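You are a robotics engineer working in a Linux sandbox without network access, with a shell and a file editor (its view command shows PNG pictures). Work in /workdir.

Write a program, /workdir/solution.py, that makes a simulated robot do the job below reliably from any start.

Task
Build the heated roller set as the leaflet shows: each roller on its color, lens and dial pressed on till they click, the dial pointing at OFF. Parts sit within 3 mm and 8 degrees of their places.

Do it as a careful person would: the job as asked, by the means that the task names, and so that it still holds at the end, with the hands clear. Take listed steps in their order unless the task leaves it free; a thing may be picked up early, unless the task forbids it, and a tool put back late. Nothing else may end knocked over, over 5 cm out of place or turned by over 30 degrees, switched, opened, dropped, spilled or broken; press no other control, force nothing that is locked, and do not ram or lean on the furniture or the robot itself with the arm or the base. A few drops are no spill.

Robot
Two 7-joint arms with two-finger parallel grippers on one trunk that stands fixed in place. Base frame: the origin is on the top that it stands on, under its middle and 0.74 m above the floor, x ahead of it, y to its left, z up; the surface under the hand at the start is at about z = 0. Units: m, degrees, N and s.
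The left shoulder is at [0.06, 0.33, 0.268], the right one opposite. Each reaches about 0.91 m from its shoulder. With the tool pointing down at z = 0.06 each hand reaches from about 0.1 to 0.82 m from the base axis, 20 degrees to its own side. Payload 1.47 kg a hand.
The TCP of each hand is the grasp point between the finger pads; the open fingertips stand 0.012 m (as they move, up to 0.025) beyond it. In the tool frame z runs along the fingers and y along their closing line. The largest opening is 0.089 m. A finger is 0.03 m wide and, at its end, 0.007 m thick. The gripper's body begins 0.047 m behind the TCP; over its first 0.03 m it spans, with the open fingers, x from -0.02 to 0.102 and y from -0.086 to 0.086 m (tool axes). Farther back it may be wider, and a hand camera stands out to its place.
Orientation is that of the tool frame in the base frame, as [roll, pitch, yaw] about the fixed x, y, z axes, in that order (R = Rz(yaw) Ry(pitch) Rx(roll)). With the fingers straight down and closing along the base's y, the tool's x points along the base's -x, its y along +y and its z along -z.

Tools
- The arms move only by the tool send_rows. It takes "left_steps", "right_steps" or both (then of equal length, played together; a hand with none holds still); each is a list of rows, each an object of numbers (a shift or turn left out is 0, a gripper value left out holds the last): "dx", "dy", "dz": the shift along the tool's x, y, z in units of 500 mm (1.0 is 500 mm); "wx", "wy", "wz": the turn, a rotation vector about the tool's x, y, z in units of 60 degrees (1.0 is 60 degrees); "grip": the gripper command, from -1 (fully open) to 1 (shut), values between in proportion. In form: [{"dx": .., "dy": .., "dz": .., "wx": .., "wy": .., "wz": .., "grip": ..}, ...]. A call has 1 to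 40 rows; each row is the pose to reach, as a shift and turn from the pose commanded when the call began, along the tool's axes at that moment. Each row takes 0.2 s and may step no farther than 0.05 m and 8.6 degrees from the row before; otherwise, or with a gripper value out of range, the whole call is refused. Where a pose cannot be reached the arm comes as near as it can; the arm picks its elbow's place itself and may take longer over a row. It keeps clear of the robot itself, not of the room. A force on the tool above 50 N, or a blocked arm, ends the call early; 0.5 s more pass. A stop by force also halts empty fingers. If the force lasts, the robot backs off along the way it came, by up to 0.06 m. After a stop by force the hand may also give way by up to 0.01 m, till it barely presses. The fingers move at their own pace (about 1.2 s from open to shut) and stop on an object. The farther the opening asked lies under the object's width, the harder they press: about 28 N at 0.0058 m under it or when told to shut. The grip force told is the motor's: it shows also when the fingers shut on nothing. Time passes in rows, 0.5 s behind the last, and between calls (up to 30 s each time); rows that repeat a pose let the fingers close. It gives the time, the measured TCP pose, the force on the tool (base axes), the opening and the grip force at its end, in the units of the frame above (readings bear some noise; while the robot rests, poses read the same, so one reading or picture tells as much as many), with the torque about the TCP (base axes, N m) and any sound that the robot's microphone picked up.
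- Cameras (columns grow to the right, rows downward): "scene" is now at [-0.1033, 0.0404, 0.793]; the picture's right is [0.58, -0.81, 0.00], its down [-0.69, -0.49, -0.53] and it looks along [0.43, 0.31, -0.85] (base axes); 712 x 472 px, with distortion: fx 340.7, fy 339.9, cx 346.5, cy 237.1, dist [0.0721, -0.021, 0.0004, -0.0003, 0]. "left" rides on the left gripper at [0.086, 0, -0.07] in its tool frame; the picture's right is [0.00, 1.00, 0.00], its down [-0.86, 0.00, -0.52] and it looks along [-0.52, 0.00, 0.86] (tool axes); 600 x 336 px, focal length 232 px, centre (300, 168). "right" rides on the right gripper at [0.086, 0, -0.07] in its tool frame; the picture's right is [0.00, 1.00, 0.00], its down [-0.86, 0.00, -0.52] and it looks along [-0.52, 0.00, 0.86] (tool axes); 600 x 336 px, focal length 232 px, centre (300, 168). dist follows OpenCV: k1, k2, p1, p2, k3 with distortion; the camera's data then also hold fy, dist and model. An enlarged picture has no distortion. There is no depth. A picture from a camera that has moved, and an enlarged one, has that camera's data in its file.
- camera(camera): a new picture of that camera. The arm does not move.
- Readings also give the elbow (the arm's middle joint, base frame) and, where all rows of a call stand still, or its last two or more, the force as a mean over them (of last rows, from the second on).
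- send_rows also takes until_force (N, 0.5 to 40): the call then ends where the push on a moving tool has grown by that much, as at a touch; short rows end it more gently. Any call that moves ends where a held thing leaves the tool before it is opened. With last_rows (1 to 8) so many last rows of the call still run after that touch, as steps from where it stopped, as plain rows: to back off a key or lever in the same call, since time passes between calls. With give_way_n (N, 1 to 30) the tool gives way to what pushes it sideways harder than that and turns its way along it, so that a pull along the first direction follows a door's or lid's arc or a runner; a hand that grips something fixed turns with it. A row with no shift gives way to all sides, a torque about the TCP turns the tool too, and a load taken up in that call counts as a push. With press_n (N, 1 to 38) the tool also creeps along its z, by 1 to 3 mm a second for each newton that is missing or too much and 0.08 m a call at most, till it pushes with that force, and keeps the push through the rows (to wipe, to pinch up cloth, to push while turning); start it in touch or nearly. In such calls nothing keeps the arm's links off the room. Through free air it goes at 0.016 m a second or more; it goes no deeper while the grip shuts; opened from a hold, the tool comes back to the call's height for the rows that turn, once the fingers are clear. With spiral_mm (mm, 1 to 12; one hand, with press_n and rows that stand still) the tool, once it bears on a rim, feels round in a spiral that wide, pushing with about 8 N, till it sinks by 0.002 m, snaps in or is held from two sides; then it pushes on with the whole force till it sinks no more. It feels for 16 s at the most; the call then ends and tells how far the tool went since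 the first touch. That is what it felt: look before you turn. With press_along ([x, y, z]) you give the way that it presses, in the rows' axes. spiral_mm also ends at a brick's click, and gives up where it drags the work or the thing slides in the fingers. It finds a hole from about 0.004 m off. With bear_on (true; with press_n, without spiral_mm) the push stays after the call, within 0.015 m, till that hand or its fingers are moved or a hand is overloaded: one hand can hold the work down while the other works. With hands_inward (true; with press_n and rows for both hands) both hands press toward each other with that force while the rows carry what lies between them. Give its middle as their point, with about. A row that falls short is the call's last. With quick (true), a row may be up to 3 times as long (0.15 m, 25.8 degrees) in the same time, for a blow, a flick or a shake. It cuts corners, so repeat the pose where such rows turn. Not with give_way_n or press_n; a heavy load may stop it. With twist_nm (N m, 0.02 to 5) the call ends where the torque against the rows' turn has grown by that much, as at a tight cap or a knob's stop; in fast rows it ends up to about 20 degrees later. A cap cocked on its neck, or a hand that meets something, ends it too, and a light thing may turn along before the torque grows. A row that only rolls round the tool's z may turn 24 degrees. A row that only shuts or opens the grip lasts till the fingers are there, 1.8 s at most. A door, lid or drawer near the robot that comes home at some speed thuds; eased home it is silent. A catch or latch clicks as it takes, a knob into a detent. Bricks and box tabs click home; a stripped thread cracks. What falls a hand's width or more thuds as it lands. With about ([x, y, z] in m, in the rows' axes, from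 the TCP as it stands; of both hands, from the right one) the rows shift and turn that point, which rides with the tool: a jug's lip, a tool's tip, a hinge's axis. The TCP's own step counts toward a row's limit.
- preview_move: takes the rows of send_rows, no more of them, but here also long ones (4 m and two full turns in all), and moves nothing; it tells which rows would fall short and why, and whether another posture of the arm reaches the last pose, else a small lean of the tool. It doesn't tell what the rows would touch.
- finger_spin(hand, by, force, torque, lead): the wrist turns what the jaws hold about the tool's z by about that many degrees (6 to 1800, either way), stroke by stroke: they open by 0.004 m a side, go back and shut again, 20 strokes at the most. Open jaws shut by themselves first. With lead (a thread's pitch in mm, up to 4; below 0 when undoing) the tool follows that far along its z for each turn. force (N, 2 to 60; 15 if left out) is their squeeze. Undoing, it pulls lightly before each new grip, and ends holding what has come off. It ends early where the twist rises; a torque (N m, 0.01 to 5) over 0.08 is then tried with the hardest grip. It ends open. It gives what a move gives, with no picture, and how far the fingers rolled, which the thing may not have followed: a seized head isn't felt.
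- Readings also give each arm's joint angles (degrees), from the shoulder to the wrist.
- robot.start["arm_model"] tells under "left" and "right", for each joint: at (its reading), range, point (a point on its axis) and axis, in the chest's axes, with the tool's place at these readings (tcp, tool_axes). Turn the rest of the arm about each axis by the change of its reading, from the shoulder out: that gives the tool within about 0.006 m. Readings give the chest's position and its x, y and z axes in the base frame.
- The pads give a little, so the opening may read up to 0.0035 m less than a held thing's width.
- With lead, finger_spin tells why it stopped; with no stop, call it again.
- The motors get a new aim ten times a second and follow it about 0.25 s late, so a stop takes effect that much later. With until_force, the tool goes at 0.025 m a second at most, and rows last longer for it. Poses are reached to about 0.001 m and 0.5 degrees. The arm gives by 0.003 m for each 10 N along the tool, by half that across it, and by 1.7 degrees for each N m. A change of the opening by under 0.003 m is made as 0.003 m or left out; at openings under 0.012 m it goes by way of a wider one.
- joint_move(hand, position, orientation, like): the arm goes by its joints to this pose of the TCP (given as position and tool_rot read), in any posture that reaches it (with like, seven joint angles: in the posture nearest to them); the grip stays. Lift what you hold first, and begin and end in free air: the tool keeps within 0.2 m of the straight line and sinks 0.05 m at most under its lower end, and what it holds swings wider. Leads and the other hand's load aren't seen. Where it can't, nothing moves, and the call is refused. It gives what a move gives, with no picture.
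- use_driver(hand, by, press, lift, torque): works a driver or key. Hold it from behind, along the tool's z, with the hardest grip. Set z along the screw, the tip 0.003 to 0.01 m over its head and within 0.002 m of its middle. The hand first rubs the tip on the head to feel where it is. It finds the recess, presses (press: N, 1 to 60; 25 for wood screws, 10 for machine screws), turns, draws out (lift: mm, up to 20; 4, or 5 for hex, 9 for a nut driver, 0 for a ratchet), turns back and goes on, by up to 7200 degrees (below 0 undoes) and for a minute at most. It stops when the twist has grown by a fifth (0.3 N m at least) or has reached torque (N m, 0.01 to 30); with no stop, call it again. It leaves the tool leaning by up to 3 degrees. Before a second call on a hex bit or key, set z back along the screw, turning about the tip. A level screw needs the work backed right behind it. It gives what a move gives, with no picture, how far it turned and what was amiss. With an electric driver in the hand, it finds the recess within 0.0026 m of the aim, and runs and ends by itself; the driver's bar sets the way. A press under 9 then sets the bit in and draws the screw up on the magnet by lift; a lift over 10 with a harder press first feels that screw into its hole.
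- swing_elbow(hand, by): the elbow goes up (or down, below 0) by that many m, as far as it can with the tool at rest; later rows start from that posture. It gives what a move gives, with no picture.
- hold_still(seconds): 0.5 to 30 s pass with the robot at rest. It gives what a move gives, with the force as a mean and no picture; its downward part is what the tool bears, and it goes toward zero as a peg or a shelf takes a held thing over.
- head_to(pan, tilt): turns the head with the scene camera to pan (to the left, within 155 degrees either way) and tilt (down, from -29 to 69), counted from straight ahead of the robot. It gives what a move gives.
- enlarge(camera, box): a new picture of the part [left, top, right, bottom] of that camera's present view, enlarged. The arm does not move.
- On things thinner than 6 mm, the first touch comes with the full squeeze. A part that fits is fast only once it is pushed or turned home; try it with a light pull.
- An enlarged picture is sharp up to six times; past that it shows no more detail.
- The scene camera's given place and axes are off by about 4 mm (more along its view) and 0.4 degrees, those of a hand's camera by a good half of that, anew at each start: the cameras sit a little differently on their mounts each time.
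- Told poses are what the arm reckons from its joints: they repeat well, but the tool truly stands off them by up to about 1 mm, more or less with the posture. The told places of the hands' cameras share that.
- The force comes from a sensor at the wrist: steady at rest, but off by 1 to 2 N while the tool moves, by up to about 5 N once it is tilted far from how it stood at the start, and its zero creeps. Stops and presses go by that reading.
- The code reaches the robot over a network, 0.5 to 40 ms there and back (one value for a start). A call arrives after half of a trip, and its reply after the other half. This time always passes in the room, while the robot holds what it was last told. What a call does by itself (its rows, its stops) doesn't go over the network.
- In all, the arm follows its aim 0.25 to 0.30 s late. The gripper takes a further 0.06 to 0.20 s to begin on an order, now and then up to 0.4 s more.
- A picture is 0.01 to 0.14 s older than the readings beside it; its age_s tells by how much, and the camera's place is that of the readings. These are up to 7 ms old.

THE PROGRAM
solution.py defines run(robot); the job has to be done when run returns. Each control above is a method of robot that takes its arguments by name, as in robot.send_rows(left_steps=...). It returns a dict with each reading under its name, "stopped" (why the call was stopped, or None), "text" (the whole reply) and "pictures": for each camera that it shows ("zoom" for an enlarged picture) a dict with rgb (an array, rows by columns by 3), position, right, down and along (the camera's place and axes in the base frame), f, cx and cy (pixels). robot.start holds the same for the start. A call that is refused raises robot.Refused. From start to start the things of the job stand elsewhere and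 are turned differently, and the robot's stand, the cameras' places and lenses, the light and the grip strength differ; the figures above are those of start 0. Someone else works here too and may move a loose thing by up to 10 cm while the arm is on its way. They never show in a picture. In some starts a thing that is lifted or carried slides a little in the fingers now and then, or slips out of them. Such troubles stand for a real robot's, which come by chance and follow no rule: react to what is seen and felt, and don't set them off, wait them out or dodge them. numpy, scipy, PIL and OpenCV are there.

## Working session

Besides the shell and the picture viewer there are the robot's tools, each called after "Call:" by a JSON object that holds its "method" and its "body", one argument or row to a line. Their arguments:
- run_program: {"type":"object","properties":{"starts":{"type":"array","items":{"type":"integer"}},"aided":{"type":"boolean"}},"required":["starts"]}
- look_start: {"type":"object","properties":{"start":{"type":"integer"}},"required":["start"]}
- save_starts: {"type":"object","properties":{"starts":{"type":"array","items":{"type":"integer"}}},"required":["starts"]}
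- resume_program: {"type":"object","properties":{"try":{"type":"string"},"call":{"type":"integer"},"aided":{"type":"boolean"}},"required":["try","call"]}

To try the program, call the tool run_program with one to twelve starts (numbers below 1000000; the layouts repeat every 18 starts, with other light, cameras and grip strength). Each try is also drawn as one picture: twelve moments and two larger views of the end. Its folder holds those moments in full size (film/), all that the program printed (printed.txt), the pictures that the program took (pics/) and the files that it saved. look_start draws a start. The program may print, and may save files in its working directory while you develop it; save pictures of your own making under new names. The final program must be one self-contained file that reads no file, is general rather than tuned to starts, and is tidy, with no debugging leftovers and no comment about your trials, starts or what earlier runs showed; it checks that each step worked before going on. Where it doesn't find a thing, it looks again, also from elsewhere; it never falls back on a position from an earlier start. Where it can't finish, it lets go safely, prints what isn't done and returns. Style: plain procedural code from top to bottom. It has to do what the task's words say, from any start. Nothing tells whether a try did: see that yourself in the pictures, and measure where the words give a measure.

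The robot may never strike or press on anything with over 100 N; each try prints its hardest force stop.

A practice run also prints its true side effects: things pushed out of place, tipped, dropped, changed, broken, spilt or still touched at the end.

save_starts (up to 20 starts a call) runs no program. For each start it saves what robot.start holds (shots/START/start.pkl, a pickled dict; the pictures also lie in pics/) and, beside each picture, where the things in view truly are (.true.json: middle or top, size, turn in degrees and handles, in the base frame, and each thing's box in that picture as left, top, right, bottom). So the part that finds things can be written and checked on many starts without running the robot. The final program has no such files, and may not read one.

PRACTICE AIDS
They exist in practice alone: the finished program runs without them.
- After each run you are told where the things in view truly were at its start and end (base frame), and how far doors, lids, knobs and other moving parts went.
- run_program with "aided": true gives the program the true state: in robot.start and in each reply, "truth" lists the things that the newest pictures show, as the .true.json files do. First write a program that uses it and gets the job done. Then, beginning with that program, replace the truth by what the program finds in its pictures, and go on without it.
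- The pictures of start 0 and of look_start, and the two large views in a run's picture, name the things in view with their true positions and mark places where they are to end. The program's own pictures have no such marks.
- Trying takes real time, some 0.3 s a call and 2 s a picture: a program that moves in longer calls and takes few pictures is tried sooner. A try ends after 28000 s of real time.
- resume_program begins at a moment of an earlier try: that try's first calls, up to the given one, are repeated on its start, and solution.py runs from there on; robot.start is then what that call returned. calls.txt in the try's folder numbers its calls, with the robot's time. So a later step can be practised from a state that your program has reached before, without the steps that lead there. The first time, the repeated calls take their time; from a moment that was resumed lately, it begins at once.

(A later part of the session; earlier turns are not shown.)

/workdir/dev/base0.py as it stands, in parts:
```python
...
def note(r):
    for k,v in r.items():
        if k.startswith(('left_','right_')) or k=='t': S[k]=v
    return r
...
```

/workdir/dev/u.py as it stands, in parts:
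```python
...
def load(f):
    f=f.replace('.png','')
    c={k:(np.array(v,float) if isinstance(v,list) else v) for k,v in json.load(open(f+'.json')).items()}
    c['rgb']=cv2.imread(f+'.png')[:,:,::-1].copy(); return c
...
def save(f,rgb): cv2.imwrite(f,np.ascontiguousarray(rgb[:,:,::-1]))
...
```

View /workdir/pics/a.png

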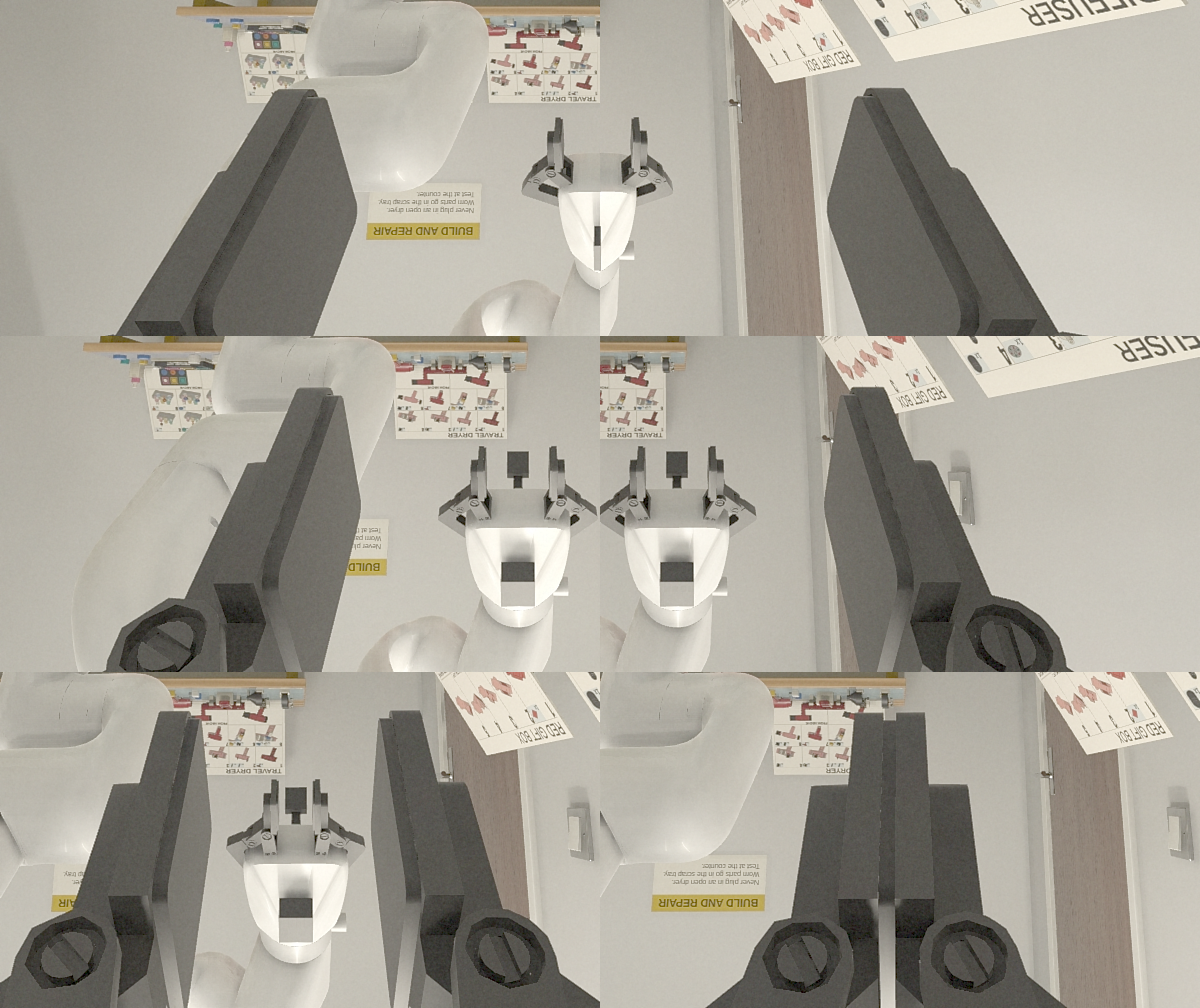

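```bash
cd /workdir; cat > dev/t7.py <<'E'
from u import *
ims=[]
for s in range(0,14):
    d=pickle.load(open(f'shots/{s}/start.pkl','rb'))
    for h in ['left','right']:
        c=d['pictures'][h]
        p=np.array(d[h+'_position']);R=Rot.from_euler('xyz',d[h+'_tool_rot'],degrees=True).as_matrix()
        print(s,h,R.T@(c['position']-p)*1000,R.T@c['right'],R.T@c['along'],c['f'],c['cx'],c['cy'],c['rgb'].shape,d[h+'_opening'])
        i=cv2.resize(np.hstack([c['rgb'][200:270,175:225],c['rgb'][200:270,375:425]]),None,fx=3,fy=3,interpolation=cv2.INTER_NEAREST)
        i[::30]=(255,255,0); i[:,::30]=(255,255,0); ims.append(i)
save('pics/a.png',np.vstack([np.hstack(ims[i*4:i*4+4]) for i in range(4)]))
E
python3 dev/t7.py
```

```text
0 left [ 86.4009   0.4492 -70.    ] [ 0.0002  1.     -0.0009] [-0.517   0.0009  0.856 ] 232.3 300.0 168.0 (336, 600, 3) 0.0889
0 right [ 85.9004  -0.1501 -70.2   ] [-0.0006  1.     -0.0007] [-0.5173  0.0003  0.8558] 232.3 300.0 168.0 (336, 600, 3) 0.0889
1 left [ 86.1  -0.6 -70. ] [-0.0006  1.      0.0006] [-0.5166 -0.0009  0.8562] 232.3 300.0 168.0 (336, 600, 3) 0.0888
1 right [ 85.4558  -0.1223 -70.0986] [-0.0008  1.      0.0005] [-0.5166 -0.0009  0.8562] 232.3 300.0 168.0 (336, 600, 3) 0.0888
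2 left [ 86.2   0.5 -69.9] [0.0011 1.     0.0002] [-0.5165  0.0004  0.8563] 232.3 300.0 168.0 (336, 600, 3) 0.0887
2 right [ 85.9     -0.1225 -70.1999] [ 0.001   1.     -0.0002] [-0.5161  0.0007  0.8565] 232.3 300.0 168.0 (336, 600, 3) 0.0887
3 left [ 86.622   -0.2    -69.8489] [-0.0009  1.     -0.0004] [-0.5188 -0.0001  0.8549] 232.3 300.0 168.0 (336, 600, 3) 0.0888
3 right [ 85.5  -0.1 -70.4] [-0.0003  1.      0.0013] [-0.5181 -0.0013  0.8553] 232.3 300.0 168.0 (336, 600, 3) 0.0888
4 left [ 85.8018  -0.9502 -70.    ] [-0.0005  1.      0.0001] [-0.5181 -0.0004  0.8553] 232.3 300.0 168.0 (336, 600, 3) 0.0888
4 right [ 85.5777   0.0224 -70.1495] [-0.0001  1.      0.0008] [-0.5176 -0.0008  0.8556] 232.3 300.0 168.0 (336, 600, 3) 0.0888
5 left [ 85.0678  -1.1174 -69.7506] [ 0.0017  1.     -0.0003] [-0.5166  0.0012  0.8562] 232.3 300.0 168.0 (336, 600, 3) 0.0888
5 right [ 85.4   0.1 -70.1] [0.002  1.     0.0004] [-0.5164  0.0007  0.8563] 232.3 300.0 168.0 (336, 600, 3) 0.0888
6 left [ 86.3   1.  -69.9] [-0.0003  1.      0.0007] [-0.5176 -0.0008  0.8557] 232.3 300.0 168.0 (336, 600, 3) 0.0888
6 right [ 85.9  -0.  -70.4] [-0.0008  1.      0.0013] [-0.5174 -0.0016  0.8557] 232.3 300.0 168.0 (336, 600, 3) 0.0888
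7 left [ 85.    0.3 -70.2] [0.001  1.     0.0001] [-0.5178  0.0004  0.8555] 232.3 300.0 168.0 (336, 600, 3) 0.089
7 right [ 85.9   0.3 -70.4] [-0.0008  1.     -0.0009] [-0.5173  0.0004  0.8558] 232.3 300.0 168.0 (336, 600, 3) 0.089
8 left [ 85.1993   0.4487 -70.1   ] [-0.0006  1.      0.0003] [-0.5186 -0.0005  0.855 ] 232.3 300.0 168.0 (336, 600, 3) 0.0888
8 right [ 85.4772   0.2    -70.4493] [0.0002 1.     0.0001] [-0.5189 -0.      0.8549] 232.3 300.0 168.0 (336, 600, 3) 0.0888
9 left [ 86.2573   0.549  -70.0015] [0.0003 1.     0.0003] [-0.5175  0.      0.8557] 232.3 300.0 168.0 (336, 600, 3) 0.0888
9 right [ 85.5999  -0.1494 -70.3   ] [0.0012 1.     0.0007] [-0.5178  0.      0.8556] 232.3 300.0 168.0 (336, 600, 3) 0.0888
10 left [ 86.1  -0.6 -69.9] [0.0003 1.     0.0025] [-0.5181 -0.0019  0.8553] 232.3 300.0 168.0 (336, 600, 3) 0.0888
10 right [ 85.4   0.1 -70.5] [-0.0004  1.      0.002 ] [-0.5182 -0.0019  0.8553] 232.3 300.0 168.0 (336, 600, 3) 0.0888
11 left [ 85.6762   0.8497 -70.2496] [ 0.0017  1.     -0.0007] [-0.5164  0.0014  0.8563] 232.3 300.0 168.0 (336, 600, 3) 0.0888
11 right [ 85.9002  -0.0501 -70.1   ] [ 0.001   1.     -0.0016] [-0.5175  0.0018  0.8557] 232.3 300.0 168.0 (336, 600, 3) 0.0888
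12 left [ 85.7  -0.6 -70.1] [0.0002 1.     0.0004] [-0.5188 -0.0003  0.8549] 232.3 300.0 168.0 (336, 600, 3) 0.0888
12 right [ 85.3      0.2229 -70.3997] [0.0001 1.     0.0017] [-0.5174 -0.0014  0.8557] 232.3 300.0 168.0 (336, 600, 3) 0.0888
13 left [ 85.    0.  -70.1] [-0.0011  1.     -0.001 ] [-0.5177  0.0003  0.8556] 232.3 300.0 168.0 (336, 600, 3) 0.0888
13 right [ 85.7      0.0496 -70.1   ] [-0.0018  1.     -0.0004] [-0.5175 -0.0006  0.8557] 232.3 300.0 168.0 (336, 600, 3) 0.0888
```

View /workdir/pics/a.png

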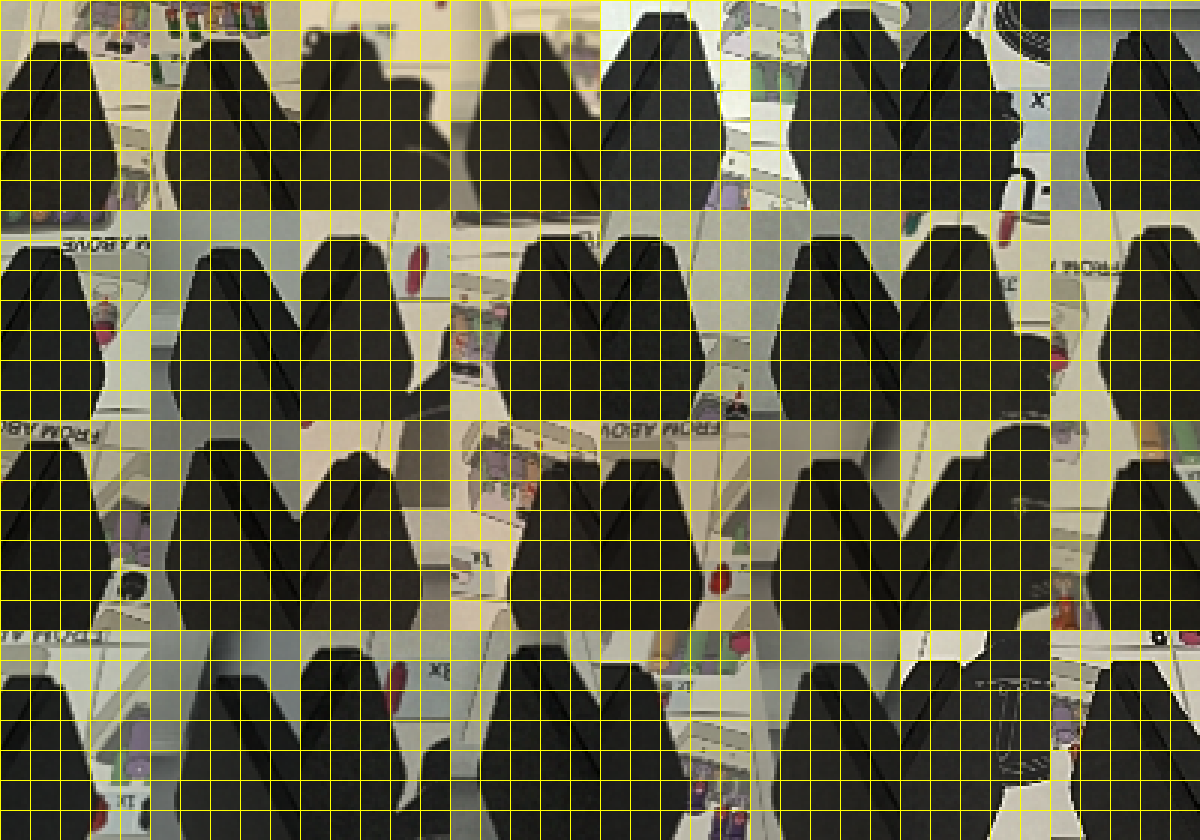

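```bash
cd /workdir; cat dev/base0.py > solution.py; cat >> solution.py <<'E'
def run(robot):
    note(robot.start)
    log=[]
    def shot(h,box=None,tag=''):
        r=robot.camera(camera=h) if box is None else robot.enlarge(camera=h,box=box)
        log.append((tag,h,dict(S),list(r['pictures'].values())[0]))
    for g in (-1,0.3):
        note(robot.send_rows(left_steps=[{'grip':g}],right_steps=[{'grip':g}])); note(robot.hold_still(seconds=0.5))
        for h in ['left','right']:
            for u in ([195,405] if g<0 else [300]):
                shot(h,[u-100,184,u+100,296],'finger')
    pickle.dump(log,open('log.pkl','wb'))
E
```

```text
(no output)
```

Call:
{"method": "run_program", "body": {
  "starts": [0,1,2,3,4,5,6,7,8,9,10,11]
}}

```text
start 0: the program ran to its end; ended at 5 s after 10 calls; force stops 0; side effects: none; picture: runs/011_start0/film.png
truly, at the start (base frame, m): roller heater middle [0.383, 0.262, 0.05], turned -90.0 degrees; roller deck middle [0.139, 0.467, 0.017], turned -176.0 degrees; large roller middle [0.381, -0.015, 0.031], turned -90.0 degrees; large roller middle [0.565, 0.073, 0.031], turned -96.0 degrees; medium roller middle [0.309, -0.015, 0.031], turned -90.0 degrees; small roller middle [0.453, 0.109, 0.031], turned -90.0 degrees; small roller middle [0.309, 0.047, 0.031], turned -90.0 degrees; small roller middle [0.381, 0.109, 0.031], turned -90.0 degrees; small roller middle [0.266, 0.205, 0.031], turned -64.0 degrees; medium roller middle [0.329, 0.108, 0.031], turned 94.0 degrees; large roller middle [0.475, 0.051, 0.031], turned -87.0 degrees; large roller middle [0.42, 0.036, 0.031], turned -89.0 degrees; pin tub middle [0.21, 0.246, 0.018], turned 66.0 degrees; roller cover middle [0.407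, 0.513, 0.05], turned -92.0 degrees; heat dial middle [0.247, 0.092, 0.009], turned 108.0 degrees; lamp lens middle [0.215, -0.006, 0.007], turned 56.0 degrees
truly, at the end (base frame, m): roller heater middle [0.383, 0.262, 0.05], turned -90.0 degrees; roller deck middle [0.139, 0.467, 0.017], turned -176.0 degrees; large roller middle [0.381, -0.015, 0.031], turned -90.0 degrees; large roller middle [0.565, 0.073, 0.031], turned -96.0 degrees; medium roller middle [0.309, -0.015, 0.031], turned -90.0 degrees; small roller middle [0.453, 0.109, 0.031], turned -90.0 degrees; small roller middle [0.309, 0.047, 0.031], turned -90.0 degrees; small roller middle [0.381, 0.109, 0.031], turned -90.0 degrees; small roller middle [0.266, 0.205, 0.031], turned -64.0 degrees; medium roller middle [0.329, 0.108, 0.031], turned 94.0 degrees; large roller middle [0.475, 0.051, 0.031], turned -87.0 degrees; large roller middle [0.42, 0.036, 0.031], turned -89.0 degrees; pin tub middle [0.21, 0.246, 0.018], turned 66.0 degrees; roller cover middle [0.407, 0.513, 0.05], turned -92.0 degrees; heat dial middle [0.247, 0.092, 0.009], turned 108.0 degrees; lamp lens middle [0.215, -0.006, 0.007], turned 56.0 degrees

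start 1: the program ran to its end; ended at 5 s after 10 calls; force stops 0; side effects: none; picture: runs/011_start1/film.png
truly, at the start (base frame, m): roller heater middle [0.294, 0.325, 0.05], turned -87.0 degrees; roller deck middle [0.055, 0.512, 0.013], turned -164.0 degrees; large roller middle [0.307, 0.017, 0.031], turned -91.0 degrees; large roller middle [0.528, 0.119, 0.031], turned -71.0 degrees; medium roller middle [0.259, 0.035, 0.031], turned -90.0 degrees; small roller middle [0.518, 0.192, 0.031], turned -163.0 degrees; small roller middle [0.378, 0.163, 0.031], turned 77.0 degrees; small roller middle [0.331, 0.159, 0.031], turned -90.0 degrees; small roller middle [0.161, 0.269, 0.031], turned -168.0 degrees; medium roller middle [0.259, 0.159, 0.031], turned -90.0 degrees; large roller middle [0.472, 0.117, 0.031], turned -88.0 degrees; large roller middle [0.354, 0.099, 0.031], turned -57.0 degrees; pin tub middle [0.039, 0.183, 0.018], turned 51.0 degrees; roller cover middle [0.369, 0.581, 0.05], turned -92.0 degrees; heat dial middle [0.117, 0.183, 0.009], turned -115.0 degrees; lamp lens middle [0.149, 0.003, 0.007], turned 96.0 degrees
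truly, at the end (base frame, m): roller heater middle [0.294, 0.325, 0.05], turned -87.0 degrees; roller deck middle [0.055, 0.512, 0.013], turned -164.0 degrees; large roller middle [0.307, 0.017, 0.031], turned -91.0 degrees; large roller middle [0.528, 0.119, 0.031], turned -71.0 degrees; medium roller middle [0.259, 0.035, 0.031], turned -90.0 degrees; small roller middle [0.518, 0.192, 0.031], turned -163.0 degrees; small roller middle [0.378, 0.163, 0.031], turned 77.0 degrees; small roller middle [0.331, 0.159, 0.031], turned -90.0 degrees; small roller middle [0.161, 0.269, 0.031], turned -168.0 degrees; medium roller middle [0.259, 0.159, 0.031], turned -90.0 degrees; large roller middle [0.472, 0.117, 0.031], turned -88.0 degrees; large roller middle [0.354, 0.099, 0.031], turned -57.0 degrees; pin tub middle [0.039, 0.183, 0.018], turned 51.0 degrees; roller cover middle [0.369, 0.581, 0.05], turned -92.0 degrees; heat dial middle [0.117, 0.183, 0.009], turned -115.0 degrees; lamp lens middle [0.149, 0.003, 0.007], turned 96.0 degrees

start 2: the program ran to its end; ended at 5 s after 10 calls; force stops 0; side effects: none; picture: runs/011_start2/film.png
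truly, at the start (base frame, m): roller heater middle [0.385, 0.173, 0.05], turned -87.0 degrees; roller deck middle [0.203, 0.467, 0.018], turned -14.0 degrees; large roller middle [0.381, -0.116, 0.031], turned -90.0 degrees; large roller middle [0.453, -0.116, 0.031], turned -90.0 degrees; medium roller middle [0.185, -0.115, 0.031], turned 12.0 degrees; small roller middle [0.415, 0.018, 0.031], turned 159.0 degrees; small roller middle [0.309, -0.054, 0.031], turned -90.0 degrees; small roller middle [0.365, 0.023, 0.031], turned -2.0 degrees; small roller middle [0.112, 0.064, 0.031], turned -101.0 degrees; medium roller middle [0.309, 0.009, 0.031], turned -90.0 degrees; large roller middle [0.472, -0.014, 0.031], turned -87.0 degrees; large roller middle [0.358, -0.06, 0.031], turned -101.0 degrees; pin tub middle [0.212, 0.09, 0.018], turned 66.0 degrees; roller cover middle [0.404, 0.426, 0.05], turned -85.0 degrees; heat dial middle [0.093, -0.071, 0.009], turned -70.0 degrees; lamp lens middle [0.196, -0.169, 0.007], turned -170.0 degrees
truly, at the end (base frame, m): roller heater middle [0.385, 0.173, 0.05], turned -87.0 degrees; roller deck middle [0.203, 0.467, 0.018], turned -14.0 degrees; large roller middle [0.381, -0.116, 0.031], turned -90.0 degrees; large roller middle [0.453, -0.116, 0.031], turned -90.0 degrees; medium roller middle [0.185, -0.115, 0.031], turned 12.0 degrees; small roller middle [0.415, 0.018, 0.031], turned 159.0 degrees; small roller middle [0.309, -0.054, 0.031], turned -90.0 degrees; small roller middle [0.365, 0.023, 0.031], turned -2.0 degrees; small roller middle [0.112, 0.064, 0.031], turned -101.0 degrees; medium roller middle [0.309, 0.009, 0.031], turned -90.0 degrees; large roller middle [0.472, -0.014, 0.031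], turned -87.0 degrees; large roller middle [0.358, -0.06, 0.031], turned -101.0 degrees; pin tub middle [0.212, 0.09, 0.018], turned 66.0 degrees; roller cover middle [0.404, 0.426, 0.05], turned -85.0 degrees; heat dial middle [0.093, -0.071, 0.009], turned -70.0 degrees; lamp lens middle [0.196, -0.169, 0.007], turned -170.0 degrees

start 3: the program ran to its end; ended at 5 s after 10 calls; force stops 0; side effects: none; picture: runs/011_start3/film.png
truly, at the start (base frame, m): roller heater middle [0.388, 0.186, 0.05], turned -92.0 degrees; roller deck middle [0.259, 0.433, 0.02], turned -94.0 degrees; large roller middle [0.246, -0.022, 0.031], turned -81.0 degrees; large roller middle [0.409, -0.106, 0.031], turned -80.0 degrees; medium roller middle [0.28, -0.152, 0.031], turned -35.0 degrees; small roller middle [0.46, 0.032, 0.031], turned 32.0 degrees; small roller middle [0.227, 0.055, 0.031], turned -20.0 degrees; small roller middle [0.381, 0.009, 0.031], turned -90.0 degrees; small roller middle [0.152, 0.051, 0.031], turned -111.0 degrees; medium roller middle [0.313, 0.028, 0.031], turned -6.0 degrees; large roller middle [0.481, -0.067, 0.031], turned -101.0 degrees; large roller middle [0.324, -0.092, 0.031], turned -102.0 degrees; pin tub middle [0.199, 0.215, 0.018], turned 13.0 degrees; roller cover middle [0.431, 0.433, 0.05], turned -89.0 degrees; heat dial middle [0.151, -0.003, 0.009], turned 124.0 degrees; lamp lens middle [0.143, -0.152, 0.007], turned 171.0 degrees
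truly, at the end (base frame, m): roller heater middle [0.388, 0.186, 0.05], turned -92.0 degrees; roller deck middle [0.259, 0.433, 0.02], turned -94.0 degrees; large roller middle [0.246, -0.022, 0.031], turned -81.0 degrees; large roller middle [0.409, -0.106, 0.031], turned -80.0 degrees; medium roller middle [0.28, -0.152, 0.031], turned -35.0 degrees; small roller middle [0.46, 0.032, 0.031], turned 32.0 degrees; small roller middle [0.227, 0.055, 0.031], turned -20.0 degrees; small roller middle [0.381, 0.009, 0.031], turned -90.0 degrees; small roller middle [0.152, 0.051, 0.031], turned -111.0 degrees; medium roller middle [0.313, 0.028, 0.031], turned -6.0 degrees; large roller middle [0.481, -0.067, 0.031], turned -101.0 degrees; large roller middle [0.324, -0.092, 0.031], turned -102.0 degrees; pin tub middle [0.199, 0.215, 0.018], turned 13.0 degrees; roller cover middle [0.431, 0.433, 0.05], turned -89.0 degrees; heat dial middle [0.151, -0.003, 0.009], turned 124.0 degrees; lamp lens middle [0.143, -0.152, 0.007], turned 171.0 degrees

start 4: the program ran to its end; ended at 5 s after 10 calls; force stops 0; side effects: none; picture: runs/011_start4/film.png
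truly, at the start (base frame, m): roller heater middle [0.354, 0.27, 0.05], turned -91.0 degrees; large roller middle [0.411, -0.01, 0.031], turned -115.0 degrees; large roller middle [0.505, -0.002, 0.031], turned -16.0 degrees; medium roller middle [0.309, -0.016, 0.031], turned -90.0 degrees; small roller middle [0.479, 0.127, 0.031], turned 116.0 degrees; small roller middle [0.256, 0.113, 0.031], turned 27.0 degrees; small roller middle [0.381, 0.109, 0.031], turned -90.0 degrees; small roller middle [0.205, 0.196, 0.031], turned -119.0 degrees; medium roller middle [0.309, 0.109, 0.031], turned -90.0 degrees; large roller middle [0.511, 0.067, 0.031], turned 174.0 degrees; large roller middle [0.451, 0.07, 0.031], turned -82.0 degrees; roller cover middle [0.391, 0.524, 0.05], turned -82.0 degrees; heat dial middle [0.104, 0.142, 0.009], turned -77.0 degrees; lamp lens middle [0.131, -0.032, 0.007], turned 72.0 degrees; face plate middle [0.405, -0.127, 0.011], turned -90.0 degrees; air baffle middle [0.27, -0.115, 0.013], turned -90.0 degrees
truly, at the end (base frame, m): roller heater middle [0.354, 0.27, 0.05], turned -91.0 degrees; large roller middle [0.411, -0.01, 0.031], turned -115.0 degrees; large roller middle [0.505, -0.002, 0.031], turned -16.0 degrees; medium roller middle [0.309, -0.016, 0.031], turned -90.0 degrees; small roller middle [0.479, 0.127, 0.031], turned 116.0 degrees; small roller middle [0.256, 0.113, 0.031], turned 27.0 degrees; small roller middle [0.381, 0.109, 0.031], turned -90.0 degrees; small roller middle [0.205, 0.196, 0.031], turned -119.0 degrees; medium roller middle [0.309, 0.109, 0.031], turned -90.0 degrees; large roller middle [0.511, 0.067, 0.031], turned 174.0 degrees; large roller middle [0.451, 0.07, 0.031], turned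 -82.0 degrees; roller cover middle [0.391, 0.524, 0.05], turned -82.0 degrees; heat dial middle [0.104, 0.142, 0.009], turned -77.0 degrees; lamp lens middle [0.131, -0.032, 0.007], turned 72.0 degrees; face plate middle [0.405, -0.127, 0.011], turned -90.0 degrees; air baffle middle [0.27, -0.115, 0.013], turned -90.0 degrees

start 5: the program ran to its end; ended at 5 s after 10 calls; force stops 0; side effects: none; picture: runs/011_start5/film.png
truly, at the start (base frame, m): roller heater middle [0.366, 0.27, 0.05], turned -89.0 degrees; large roller middle [0.367, -0.034, 0.031], turned -99.0 degrees; large roller middle [0.548, -0.009, 0.031], turned -94.0 degrees; medium roller middle [0.309, -0.015, 0.031], turned -90.0 degrees; small roller middle [0.453, 0.109, 0.031], turned -90.0 degrees; small roller middle [0.248, 0.092, 0.031], turned 123.0 degrees; small roller middle [0.381, 0.109, 0.031], turned -90.0 degrees; small roller middle [0.066, 0.116, 0.031], turned -86.0 degrees; medium roller middle [0.206, 0.163, 0.031], turned -110.0 degrees; large roller middle [0.45, 0.008, 0.031], turned -96.0 degrees; large roller middle [0.33, 0.035, 0.031], turned -88.0 degrees; pin tub middle [0.176, 0.271, 0.018], turned 55.0 degrees; roller cover middle [0.426, 0.52, 0.05], turned -95.0 degrees; heat dial middle [0.084, 0.056, 0.009], turned 21.0 degrees; lamp lens middle [0.121, 0.005, 0.007], turned 10.0 degrees; roller set leaflet middle [0.624, 0.262, 0.133], turned -87.0 degrees
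truly, at the end (base frame, m): roller heater middle [0.366, 0.27, 0.05], turned -89.0 degrees; large roller middle [0.367, -0.034, 0.031], turned -99.0 degrees; large roller middle [0.548, -0.009, 0.031], turned -94.0 degrees; medium roller middle [0.309, -0.015, 0.031], turned -90.0 degrees; small roller middle [0.453, 0.109, 0.031], turned -90.0 degrees; small roller middle [0.248, 0.092, 0.031], turned 123.0 degrees; small roller middle [0.381, 0.109, 0.031], turned -90.0 degrees; small roller middle [0.066, 0.116, 0.031], turned -86.0 degrees; medium roller middle [0.206, 0.163, 0.031], turned -110.0 degrees; large roller middle [0.45, 0.008, 0.031], turned -96.0 degrees; large roller middle [0.33, 0.035, 0.031], turned -88.0 degrees; pin tub middle [0.176, 0.271, 0.018], turned 55.0 degrees; roller cover middle [0.426, 0.52, 0.05], turned -95.0 degrees; heat dial middle [0.084, 0.056, 0.009], turned 21.0 degrees; lamp lens middle [0.121, 0.005, 0.007], turned 10.0 degrees; roller set leaflet middle [0.624, 0.262, 0.133], turned -87.0 degrees

start 6: the program ran to its end; ended at 5 s after 10 calls; force stops 0; side effects: none; picture: runs/011_start6/film.png
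truly, at the start (base frame, m): roller heater middle [0.402, 0.271, 0.05], turned -83.0 degrees; roller deck middle [0.187, 0.518, 0.018], turned 160.0 degrees; large roller middle [0.382, -0.015, 0.031], turned -83.0 degrees; large roller middle [0.529, 0.025, 0.031], turned -85.0 degrees; medium roller middle [0.3, 0.002, 0.031], turned -13.0 degrees; small roller middle [0.479, 0.114, 0.031], turned -177.0 degrees; small roller middle [0.309, 0.046, 0.031], turned -90.0 degrees; small roller middle [0.398, 0.112, 0.031], turned -3.0 degrees; small roller middle [0.231, 0.124, 0.031], turned -112.0 degrees; medium roller middle [0.328, 0.101, 0.031], turned -156.0 degrees; large roller middle [0.473, 0.066, 0.031], turned 76.0 degrees; large roller middle [0.381, 0.046, 0.031], turned -90.0 degrees; pin tub middle [0.14, 0.236, 0.018], turned -107.0 degrees; roller cover middle [0.463, 0.527, 0.05], turned -87.0 degrees; heat dial middle [0.251, 0.076, 0.009], turned -104.0 degrees; lamp lens middle [0.208, -0.071, 0.007], turned 41.0 degrees
truly, at the end (base frame, m): roller heater middle [0.402, 0.271, 0.05], turned -83.0 degrees; roller deck middle [0.187, 0.518, 0.018], turned 160.0 degrees; large roller middle [0.382, -0.015, 0.031], turned -83.0 degrees; large roller middle [0.529, 0.025, 0.031], turned -85.0 degrees; medium roller middle [0.3, 0.002, 0.031], turned -13.0 degrees; small roller middle [0.479, 0.114, 0.031], turned -177.0 degrees; small roller middle [0.309, 0.046, 0.031], turned -90.0 degrees; small roller middle [0.398, 0.112, 0.031], turned -3.0 degrees; small roller middle [0.231, 0.124, 0.031], turned -112.0 degrees; medium roller middle [0.328, 0.101, 0.031], turned -156.0 degrees; large roller middle [0.473, 0.066, 0.031], turned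 76.0 degrees; large roller middle [0.381, 0.046, 0.031], turned -90.0 degrees; pin tub middle [0.14, 0.236, 0.018], turned -107.0 degrees; roller cover middle [0.463, 0.527, 0.05], turned -87.0 degrees; heat dial middle [0.251, 0.076, 0.009], turned -104.0 degrees; lamp lens middle [0.208, -0.071, 0.007], turned 41.0 degrees

start 7: the program ran to its end; ended at 4 s after 10 calls; force stops 0; side effects: none; picture: runs/011_start7/film.png
truly, at the start (base frame, m): roller heater middle [0.366, 0.228, 0.05], turned -90.0 degrees; roller deck middle [0.248, 0.481, 0.02], turned 98.0 degrees; large roller middle [0.36, -0.083, 0.031], turned -82.0 degrees; large roller middle [0.489, -0.075, 0.031], turned -96.0 degrees; medium roller middle [0.233, -0.029, 0.031], turned 55.0 degrees; small roller middle [0.467, 0.067, 0.031], turned -11.0 degrees; small roller middle [0.303, 0.016, 0.031], turned -118.0 degrees; small roller middle [0.381, 0.059, 0.031], turned -90.0 degrees; small roller middle [0.237, 0.059, 0.031], turned -90.0 degrees; medium roller middle [0.309, 0.059, 0.031], turned -90.0 degrees; large roller middle [0.433, 0.007, 0.031], turned -88.0 degrees; large roller middle [0.36, 0.013, 0.031], turned 100.0 degrees; pin tub middle [0.18, 0.267, 0.018], turned 1.0 degrees; roller cover middle [0.416, 0.477, 0.05], turned -95.0 degrees; heat dial middle [0.11, 0.098, 0.009], turned -82.0 degrees; lamp lens middle [0.282, -0.109, 0.007], turned 110.0 degrees
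truly, at the end (base frame, m): roller heater middle [0.366, 0.228, 0.05], turned -90.0 degrees; roller deck middle [0.248, 0.481, 0.02], turned 98.0 degrees; large roller middle [0.36, -0.083, 0.031], turned -82.0 degrees; large roller middle [0.489, -0.075, 0.031], turned -96.0 degrees; medium roller middle [0.233, -0.029, 0.031], turned 55.0 degrees; small roller middle [0.467, 0.067, 0.031], turned -11.0 degrees; small roller middle [0.303, 0.016, 0.031], turned -118.0 degrees; small roller middle [0.381, 0.059, 0.031], turned -90.0 degrees; small roller middle [0.237, 0.059, 0.031], turned -90.0 degrees; medium roller middle [0.309, 0.059, 0.031], turned -90.0 degrees; large roller middle [0.433, 0.007, 0.031], turned -88.0 degrees; large roller middle [0.36, 0.013, 0.031], turned 100.0 degrees; pin tub middle [0.18, 0.267, 0.018], turned 1.0 degrees; roller cover middle [0.416, 0.477, 0.05], turned -95.0 degrees; heat dial middle [0.11, 0.098, 0.009], turned -82.0 degrees; lamp lens middle [0.282, -0.109, 0.007], turned 110.0 degrees

start 8: the program ran to its end; ended at 5 s after 10 calls; force stops 0; side effects: none; picture: runs/011_start8/film.png
truly, at the start (base frame, m): roller heater middle [0.296, 0.135, 0.05], turned -87.0 degrees; roller deck middle [0.22, 0.383, 0.02], turned -90.0 degrees; large roller middle [0.306, -0.18, 0.031], turned -95.0 degrees; large roller middle [0.5, -0.159, 0.031], turned -105.0 degrees; medium roller middle [0.187, -0.092, 0.031], turned 123.0 degrees; small roller middle [0.427, 0.112, 0.031], turned -136.0 degrees; small roller middle [0.277, -0.107, 0.031], turned 128.0 degrees; small roller middle [0.331, -0.041, 0.031], turned -90.0 degrees; small roller middle [0.219, -0.039, 0.031], turned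 67.0 degrees; medium roller middle [0.118, 0.097, 0.031], turned -21.0 degrees; large roller middle [0.431, -0.103, 0.031], turned 150.0 degrees; large roller middle [0.363, -0.107, 0.031], turned -101.0 degrees; pin tub middle [0.063, 0.182, 0.018], turned 14.0 degrees; roller cover middle [0.367, 0.383, 0.05], turned -90.0 degrees; heat dial middle [0.127, -0.104, 0.009], turned 156.0 degrees; lamp lens middle [0.242, -0.205, 0.007], turned -100.0 degrees
truly, at the end (base frame, m): roller heater middle [0.296, 0.135, 0.05], turned -87.0 degrees; roller deck middle [0.22, 0.383, 0.02], turned -90.0 degrees; large roller middle [0.306, -0.18, 0.031], turned -95.0 degrees; large roller middle [0.5, -0.159, 0.031], turned -105.0 degrees; medium roller middle [0.187, -0.092, 0.031], turned 123.0 degrees; small roller middle [0.427, 0.112, 0.031], turned -136.0 degrees; small roller middle [0.277, -0.107, 0.031], turned 128.0 degrees; small roller middle [0.331, -0.041, 0.031], turned -90.0 degrees; small roller middle [0.219, -0.039, 0.031], turned 67.0 degrees; medium roller middle [0.118, 0.097, 0.031], turned -21.0 degrees; large roller middle [0.431, -0.103, 0.031], turned 150.0 degrees; large roller middle [0.363, -0.107, 0.031], turned -101.0 degrees; pin tub middle [0.063, 0.182, 0.018], turned 14.0 degrees; roller cover middle [0.367, 0.383, 0.05], turned -90.0 degrees; heat dial middle [0.127, -0.104, 0.009], turned 156.0 degrees; lamp lens middle [0.242, -0.205, 0.007], turned -100.0 degrees

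start 9: the program ran to its end; ended at 5 s after 10 calls; force stops 0; side effects: none; picture: runs/011_start9/film.png
truly, at the start (base frame, m): roller heater middle [0.265, 0.275, 0.05], turned -90.0 degrees; large roller middle [0.376, -0.029, 0.031], turned 154.0 degrees; large roller middle [0.387, 0.051, 0.031], turned -6.0 degrees; medium roller middle [0.321, -0.01, 0.031], turned -92.0 degrees; small roller middle [0.35, 0.126, 0.031], turned -21.0 degrees; small roller middle [0.196, 0.028, 0.031], turned -167.0 degrees; small roller middle [0.281, 0.109, 0.031], turned -90.0 degrees; small roller middle [0.073, 0.199, 0.031], turned 169.0 degrees; medium roller middle [0.209, 0.129, 0.031], turned -2.0 degrees; large roller middle [0.481, 0.035, 0.031], turned -163.0 degrees; large roller middle [0.307, 0.047, 0.031], turned -92.0 degrees; pin tub middle [0.412, 0.107, 0.018], turned 96.0 degrees; roller cover middle [0.309, 0.526, 0.05], turned -83.0 degrees; heat dial middle [0.058, 0.061, 0.009], turned -175.0 degrees; lamp lens middle [0.121, 0.098, 0.007], turned -33.0 degrees; face plate middle [0.305, -0.127, 0.011], turned -90.0 degrees
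truly, at the end (base frame, m): roller heater middle [0.265, 0.275, 0.05], turned -90.0 degrees; large roller middle [0.376, -0.029, 0.031], turned 154.0 degrees; large roller middle [0.387, 0.051, 0.031], turned -6.0 degrees; medium roller middle [0.321, -0.01, 0.031], turned -92.0 degrees; small roller middle [0.35, 0.126, 0.031], turned -21.0 degrees; small roller middle [0.196, 0.028, 0.031], turned -167.0 degrees; small roller middle [0.281, 0.109, 0.031], turned -90.0 degrees; small roller middle [0.073, 0.199, 0.031], turned 169.0 degrees; medium roller middle [0.209, 0.129, 0.031], turned -2.0 degrees; large roller middle [0.481, 0.035, 0.031], turned -163.0 degrees; large roller middle [0.307, 0.047, 0.031], turned -92.0 degrees; pin tub middle [0.412, 0.107, 0.018], turned 96.0 degrees; roller cover middle [0.309, 0.526, 0.05], turned -83.0 degrees; heat dial middle [0.058, 0.061, 0.009], turned -175.0 degrees; lamp lens middle [0.121, 0.098, 0.007], turned -33.0 degrees; face plate middle [0.305, -0.127, 0.011], turned -90.0 degrees

start 10: the program ran to its end; ended at 5 s after 10 calls; force stops 0; side effects: none; picture: runs/011_start10/film.png
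truly, at the start (base frame, m): roller heater middle [0.344, 0.227, 0.05], turned -92.0 degrees; large roller middle [0.417, -0.08, 0.031], turned -114.0 degrees; large roller middle [0.565, 0.013, 0.031], turned -155.0 degrees; medium roller middle [0.36, 0.012, 0.031], turned 28.0 degrees; small roller middle [0.453, 0.059, 0.031], turned -90.0 degrees; small roller middle [0.309, -0.004, 0.031], turned -90.0 degrees; small roller middle [0.381, 0.059, 0.031], turned -90.0 degrees; small roller middle [0.177, 0.141, 0.031], turned -31.0 degrees; medium roller middle [0.309, 0.059, 0.031], turned -90.0 degrees; large roller middle [0.497, 0.001, 0.031], turned -108.0 degrees; large roller middle [0.262, -0.012, 0.031], turned -91.0 degrees; pin tub middle [0.14, 0.262, 0.018], turned -38.0 degrees; roller cover middle [0.417, 0.482, 0.05], turned -90.0 degrees; heat dial middle [0.167, 0.026, 0.009], turned -80.0 degrees; lamp lens middle [0.086, -0.1, 0.007], turned -85.0 degrees; roller set leaflet middle [0.655, 0.307, 0.133], turned -93.0 degrees
truly, at the end (base frame, m): roller heater middle [0.344, 0.227, 0.05], turned -92.0 degrees; large roller middle [0.417, -0.08, 0.031], turned -114.0 degrees; large roller middle [0.565, 0.013, 0.031], turned -155.0 degrees; medium roller middle [0.36, 0.012, 0.031], turned 28.0 degrees; small roller middle [0.453, 0.059, 0.031], turned -90.0 degrees; small roller middle [0.309, -0.004, 0.031], turned -90.0 degrees; small roller middle [0.381, 0.059, 0.031], turned -90.0 degrees; small roller middle [0.177, 0.141, 0.031], turned -31.0 degrees; medium roller middle [0.309, 0.059, 0.031], turned -90.0 degrees; large roller middle [0.497, 0.001, 0.031], turned -108.0 degrees; large roller middle [0.262, -0.012, 0.031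], turned -91.0 degrees; pin tub middle [0.14, 0.262, 0.018], turned -38.0 degrees; roller cover middle [0.417, 0.482, 0.05], turned -90.0 degrees; heat dial middle [0.167, 0.026, 0.009], turned -80.0 degrees; lamp lens middle [0.086, -0.1, 0.007], turned -85.0 degrees; roller set leaflet middle [0.655, 0.307, 0.133], turned -93.0 degrees

start 11: the program ran to its end; ended at 4 s after 10 calls; force stops 0; side effects: none; picture: runs/011_start11/film.png
truly, at the start (base frame, m): roller heater middle [0.36, 0.181, 0.05], turned -86.0 degrees; roller deck middle [0.27, 0.433, 0.02], turned -90.0 degrees; large roller middle [0.407, -0.122, 0.031], turned -88.0 degrees; large roller middle [0.641, -0.038, 0.031], turned 110.0 degrees; medium roller middle [0.309, -0.115, 0.031], turned -90.0 degrees; small roller middle [0.526, 0.045, 0.031], turned -68.0 degrees; small roller middle [0.309, -0.053, 0.031], turned -90.0 degrees; small roller middle [0.429, -0.009, 0.031], turned -133.0 degrees; small roller middle [0.092, 0.056, 0.031], turned 41.0 degrees; medium roller middle [0.309, 0.009, 0.031], turned -90.0 degrees; large roller middle [0.473, -0.065, 0.031], turned -96.0 degrees; large roller middle [0.356, -0.055, 0.031], turned -83.0 degrees; pin tub middle [0.135, 0.137, 0.018], turned -177.0 degrees; roller cover middle [0.417, 0.433, 0.05], turned -90.0 degrees; heat dial middle [0.174, -0.067, 0.009], turned 160.0 degrees; lamp lens middle [0.239, -0.142, 0.007], turned 43.0 degrees
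truly, at the end (base frame, m): roller heater middle [0.36, 0.181, 0.05], turned -86.0 degrees; roller deck middle [0.27, 0.433, 0.02], turned -90.0 degrees; large roller middle [0.407, -0.122, 0.031], turned -88.0 degrees; large roller middle [0.641, -0.038, 0.031], turned 110.0 degrees; medium roller middle [0.309, -0.115, 0.031], turned -90.0 degrees; small roller middle [0.526, 0.045, 0.031], turned -68.0 degrees; small roller middle [0.309, -0.053, 0.031], turned -90.0 degrees; small roller middle [0.429, -0.009, 0.031], turned -133.0 degrees; small roller middle [0.092, 0.056, 0.031], turned 41.0 degrees; medium roller middle [0.309, 0.009, 0.031], turned -90.0 degrees; large roller middle [0.473, -0.065, 0.031], turned -96.0 degrees; large roller middle [0.356, -0.055, 0.031], turned -83.0 degrees; pin tub middle [0.135, 0.137, 0.018], turned -177.0 degrees; roller cover middle [0.417, 0.433, 0.05], turned -90.0 degrees; heat dial middle [0.174, -0.067, 0.009], turned 160.0 degrees; lamp lens middle [0.239, -0.142, 0.007], turned 43.0 degrees
```

```bash
cd /workdir; ls runs
```

```text
002_start1
003_start0
004_start0
005_start0
006_start0
008_start0
009_start0
010_start0
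011_start0
011_start1
011_start10
011_start11
011_start2
011_start3
011_start4
011_start5
011_start6
011_start7
011_start8
011_start9
```

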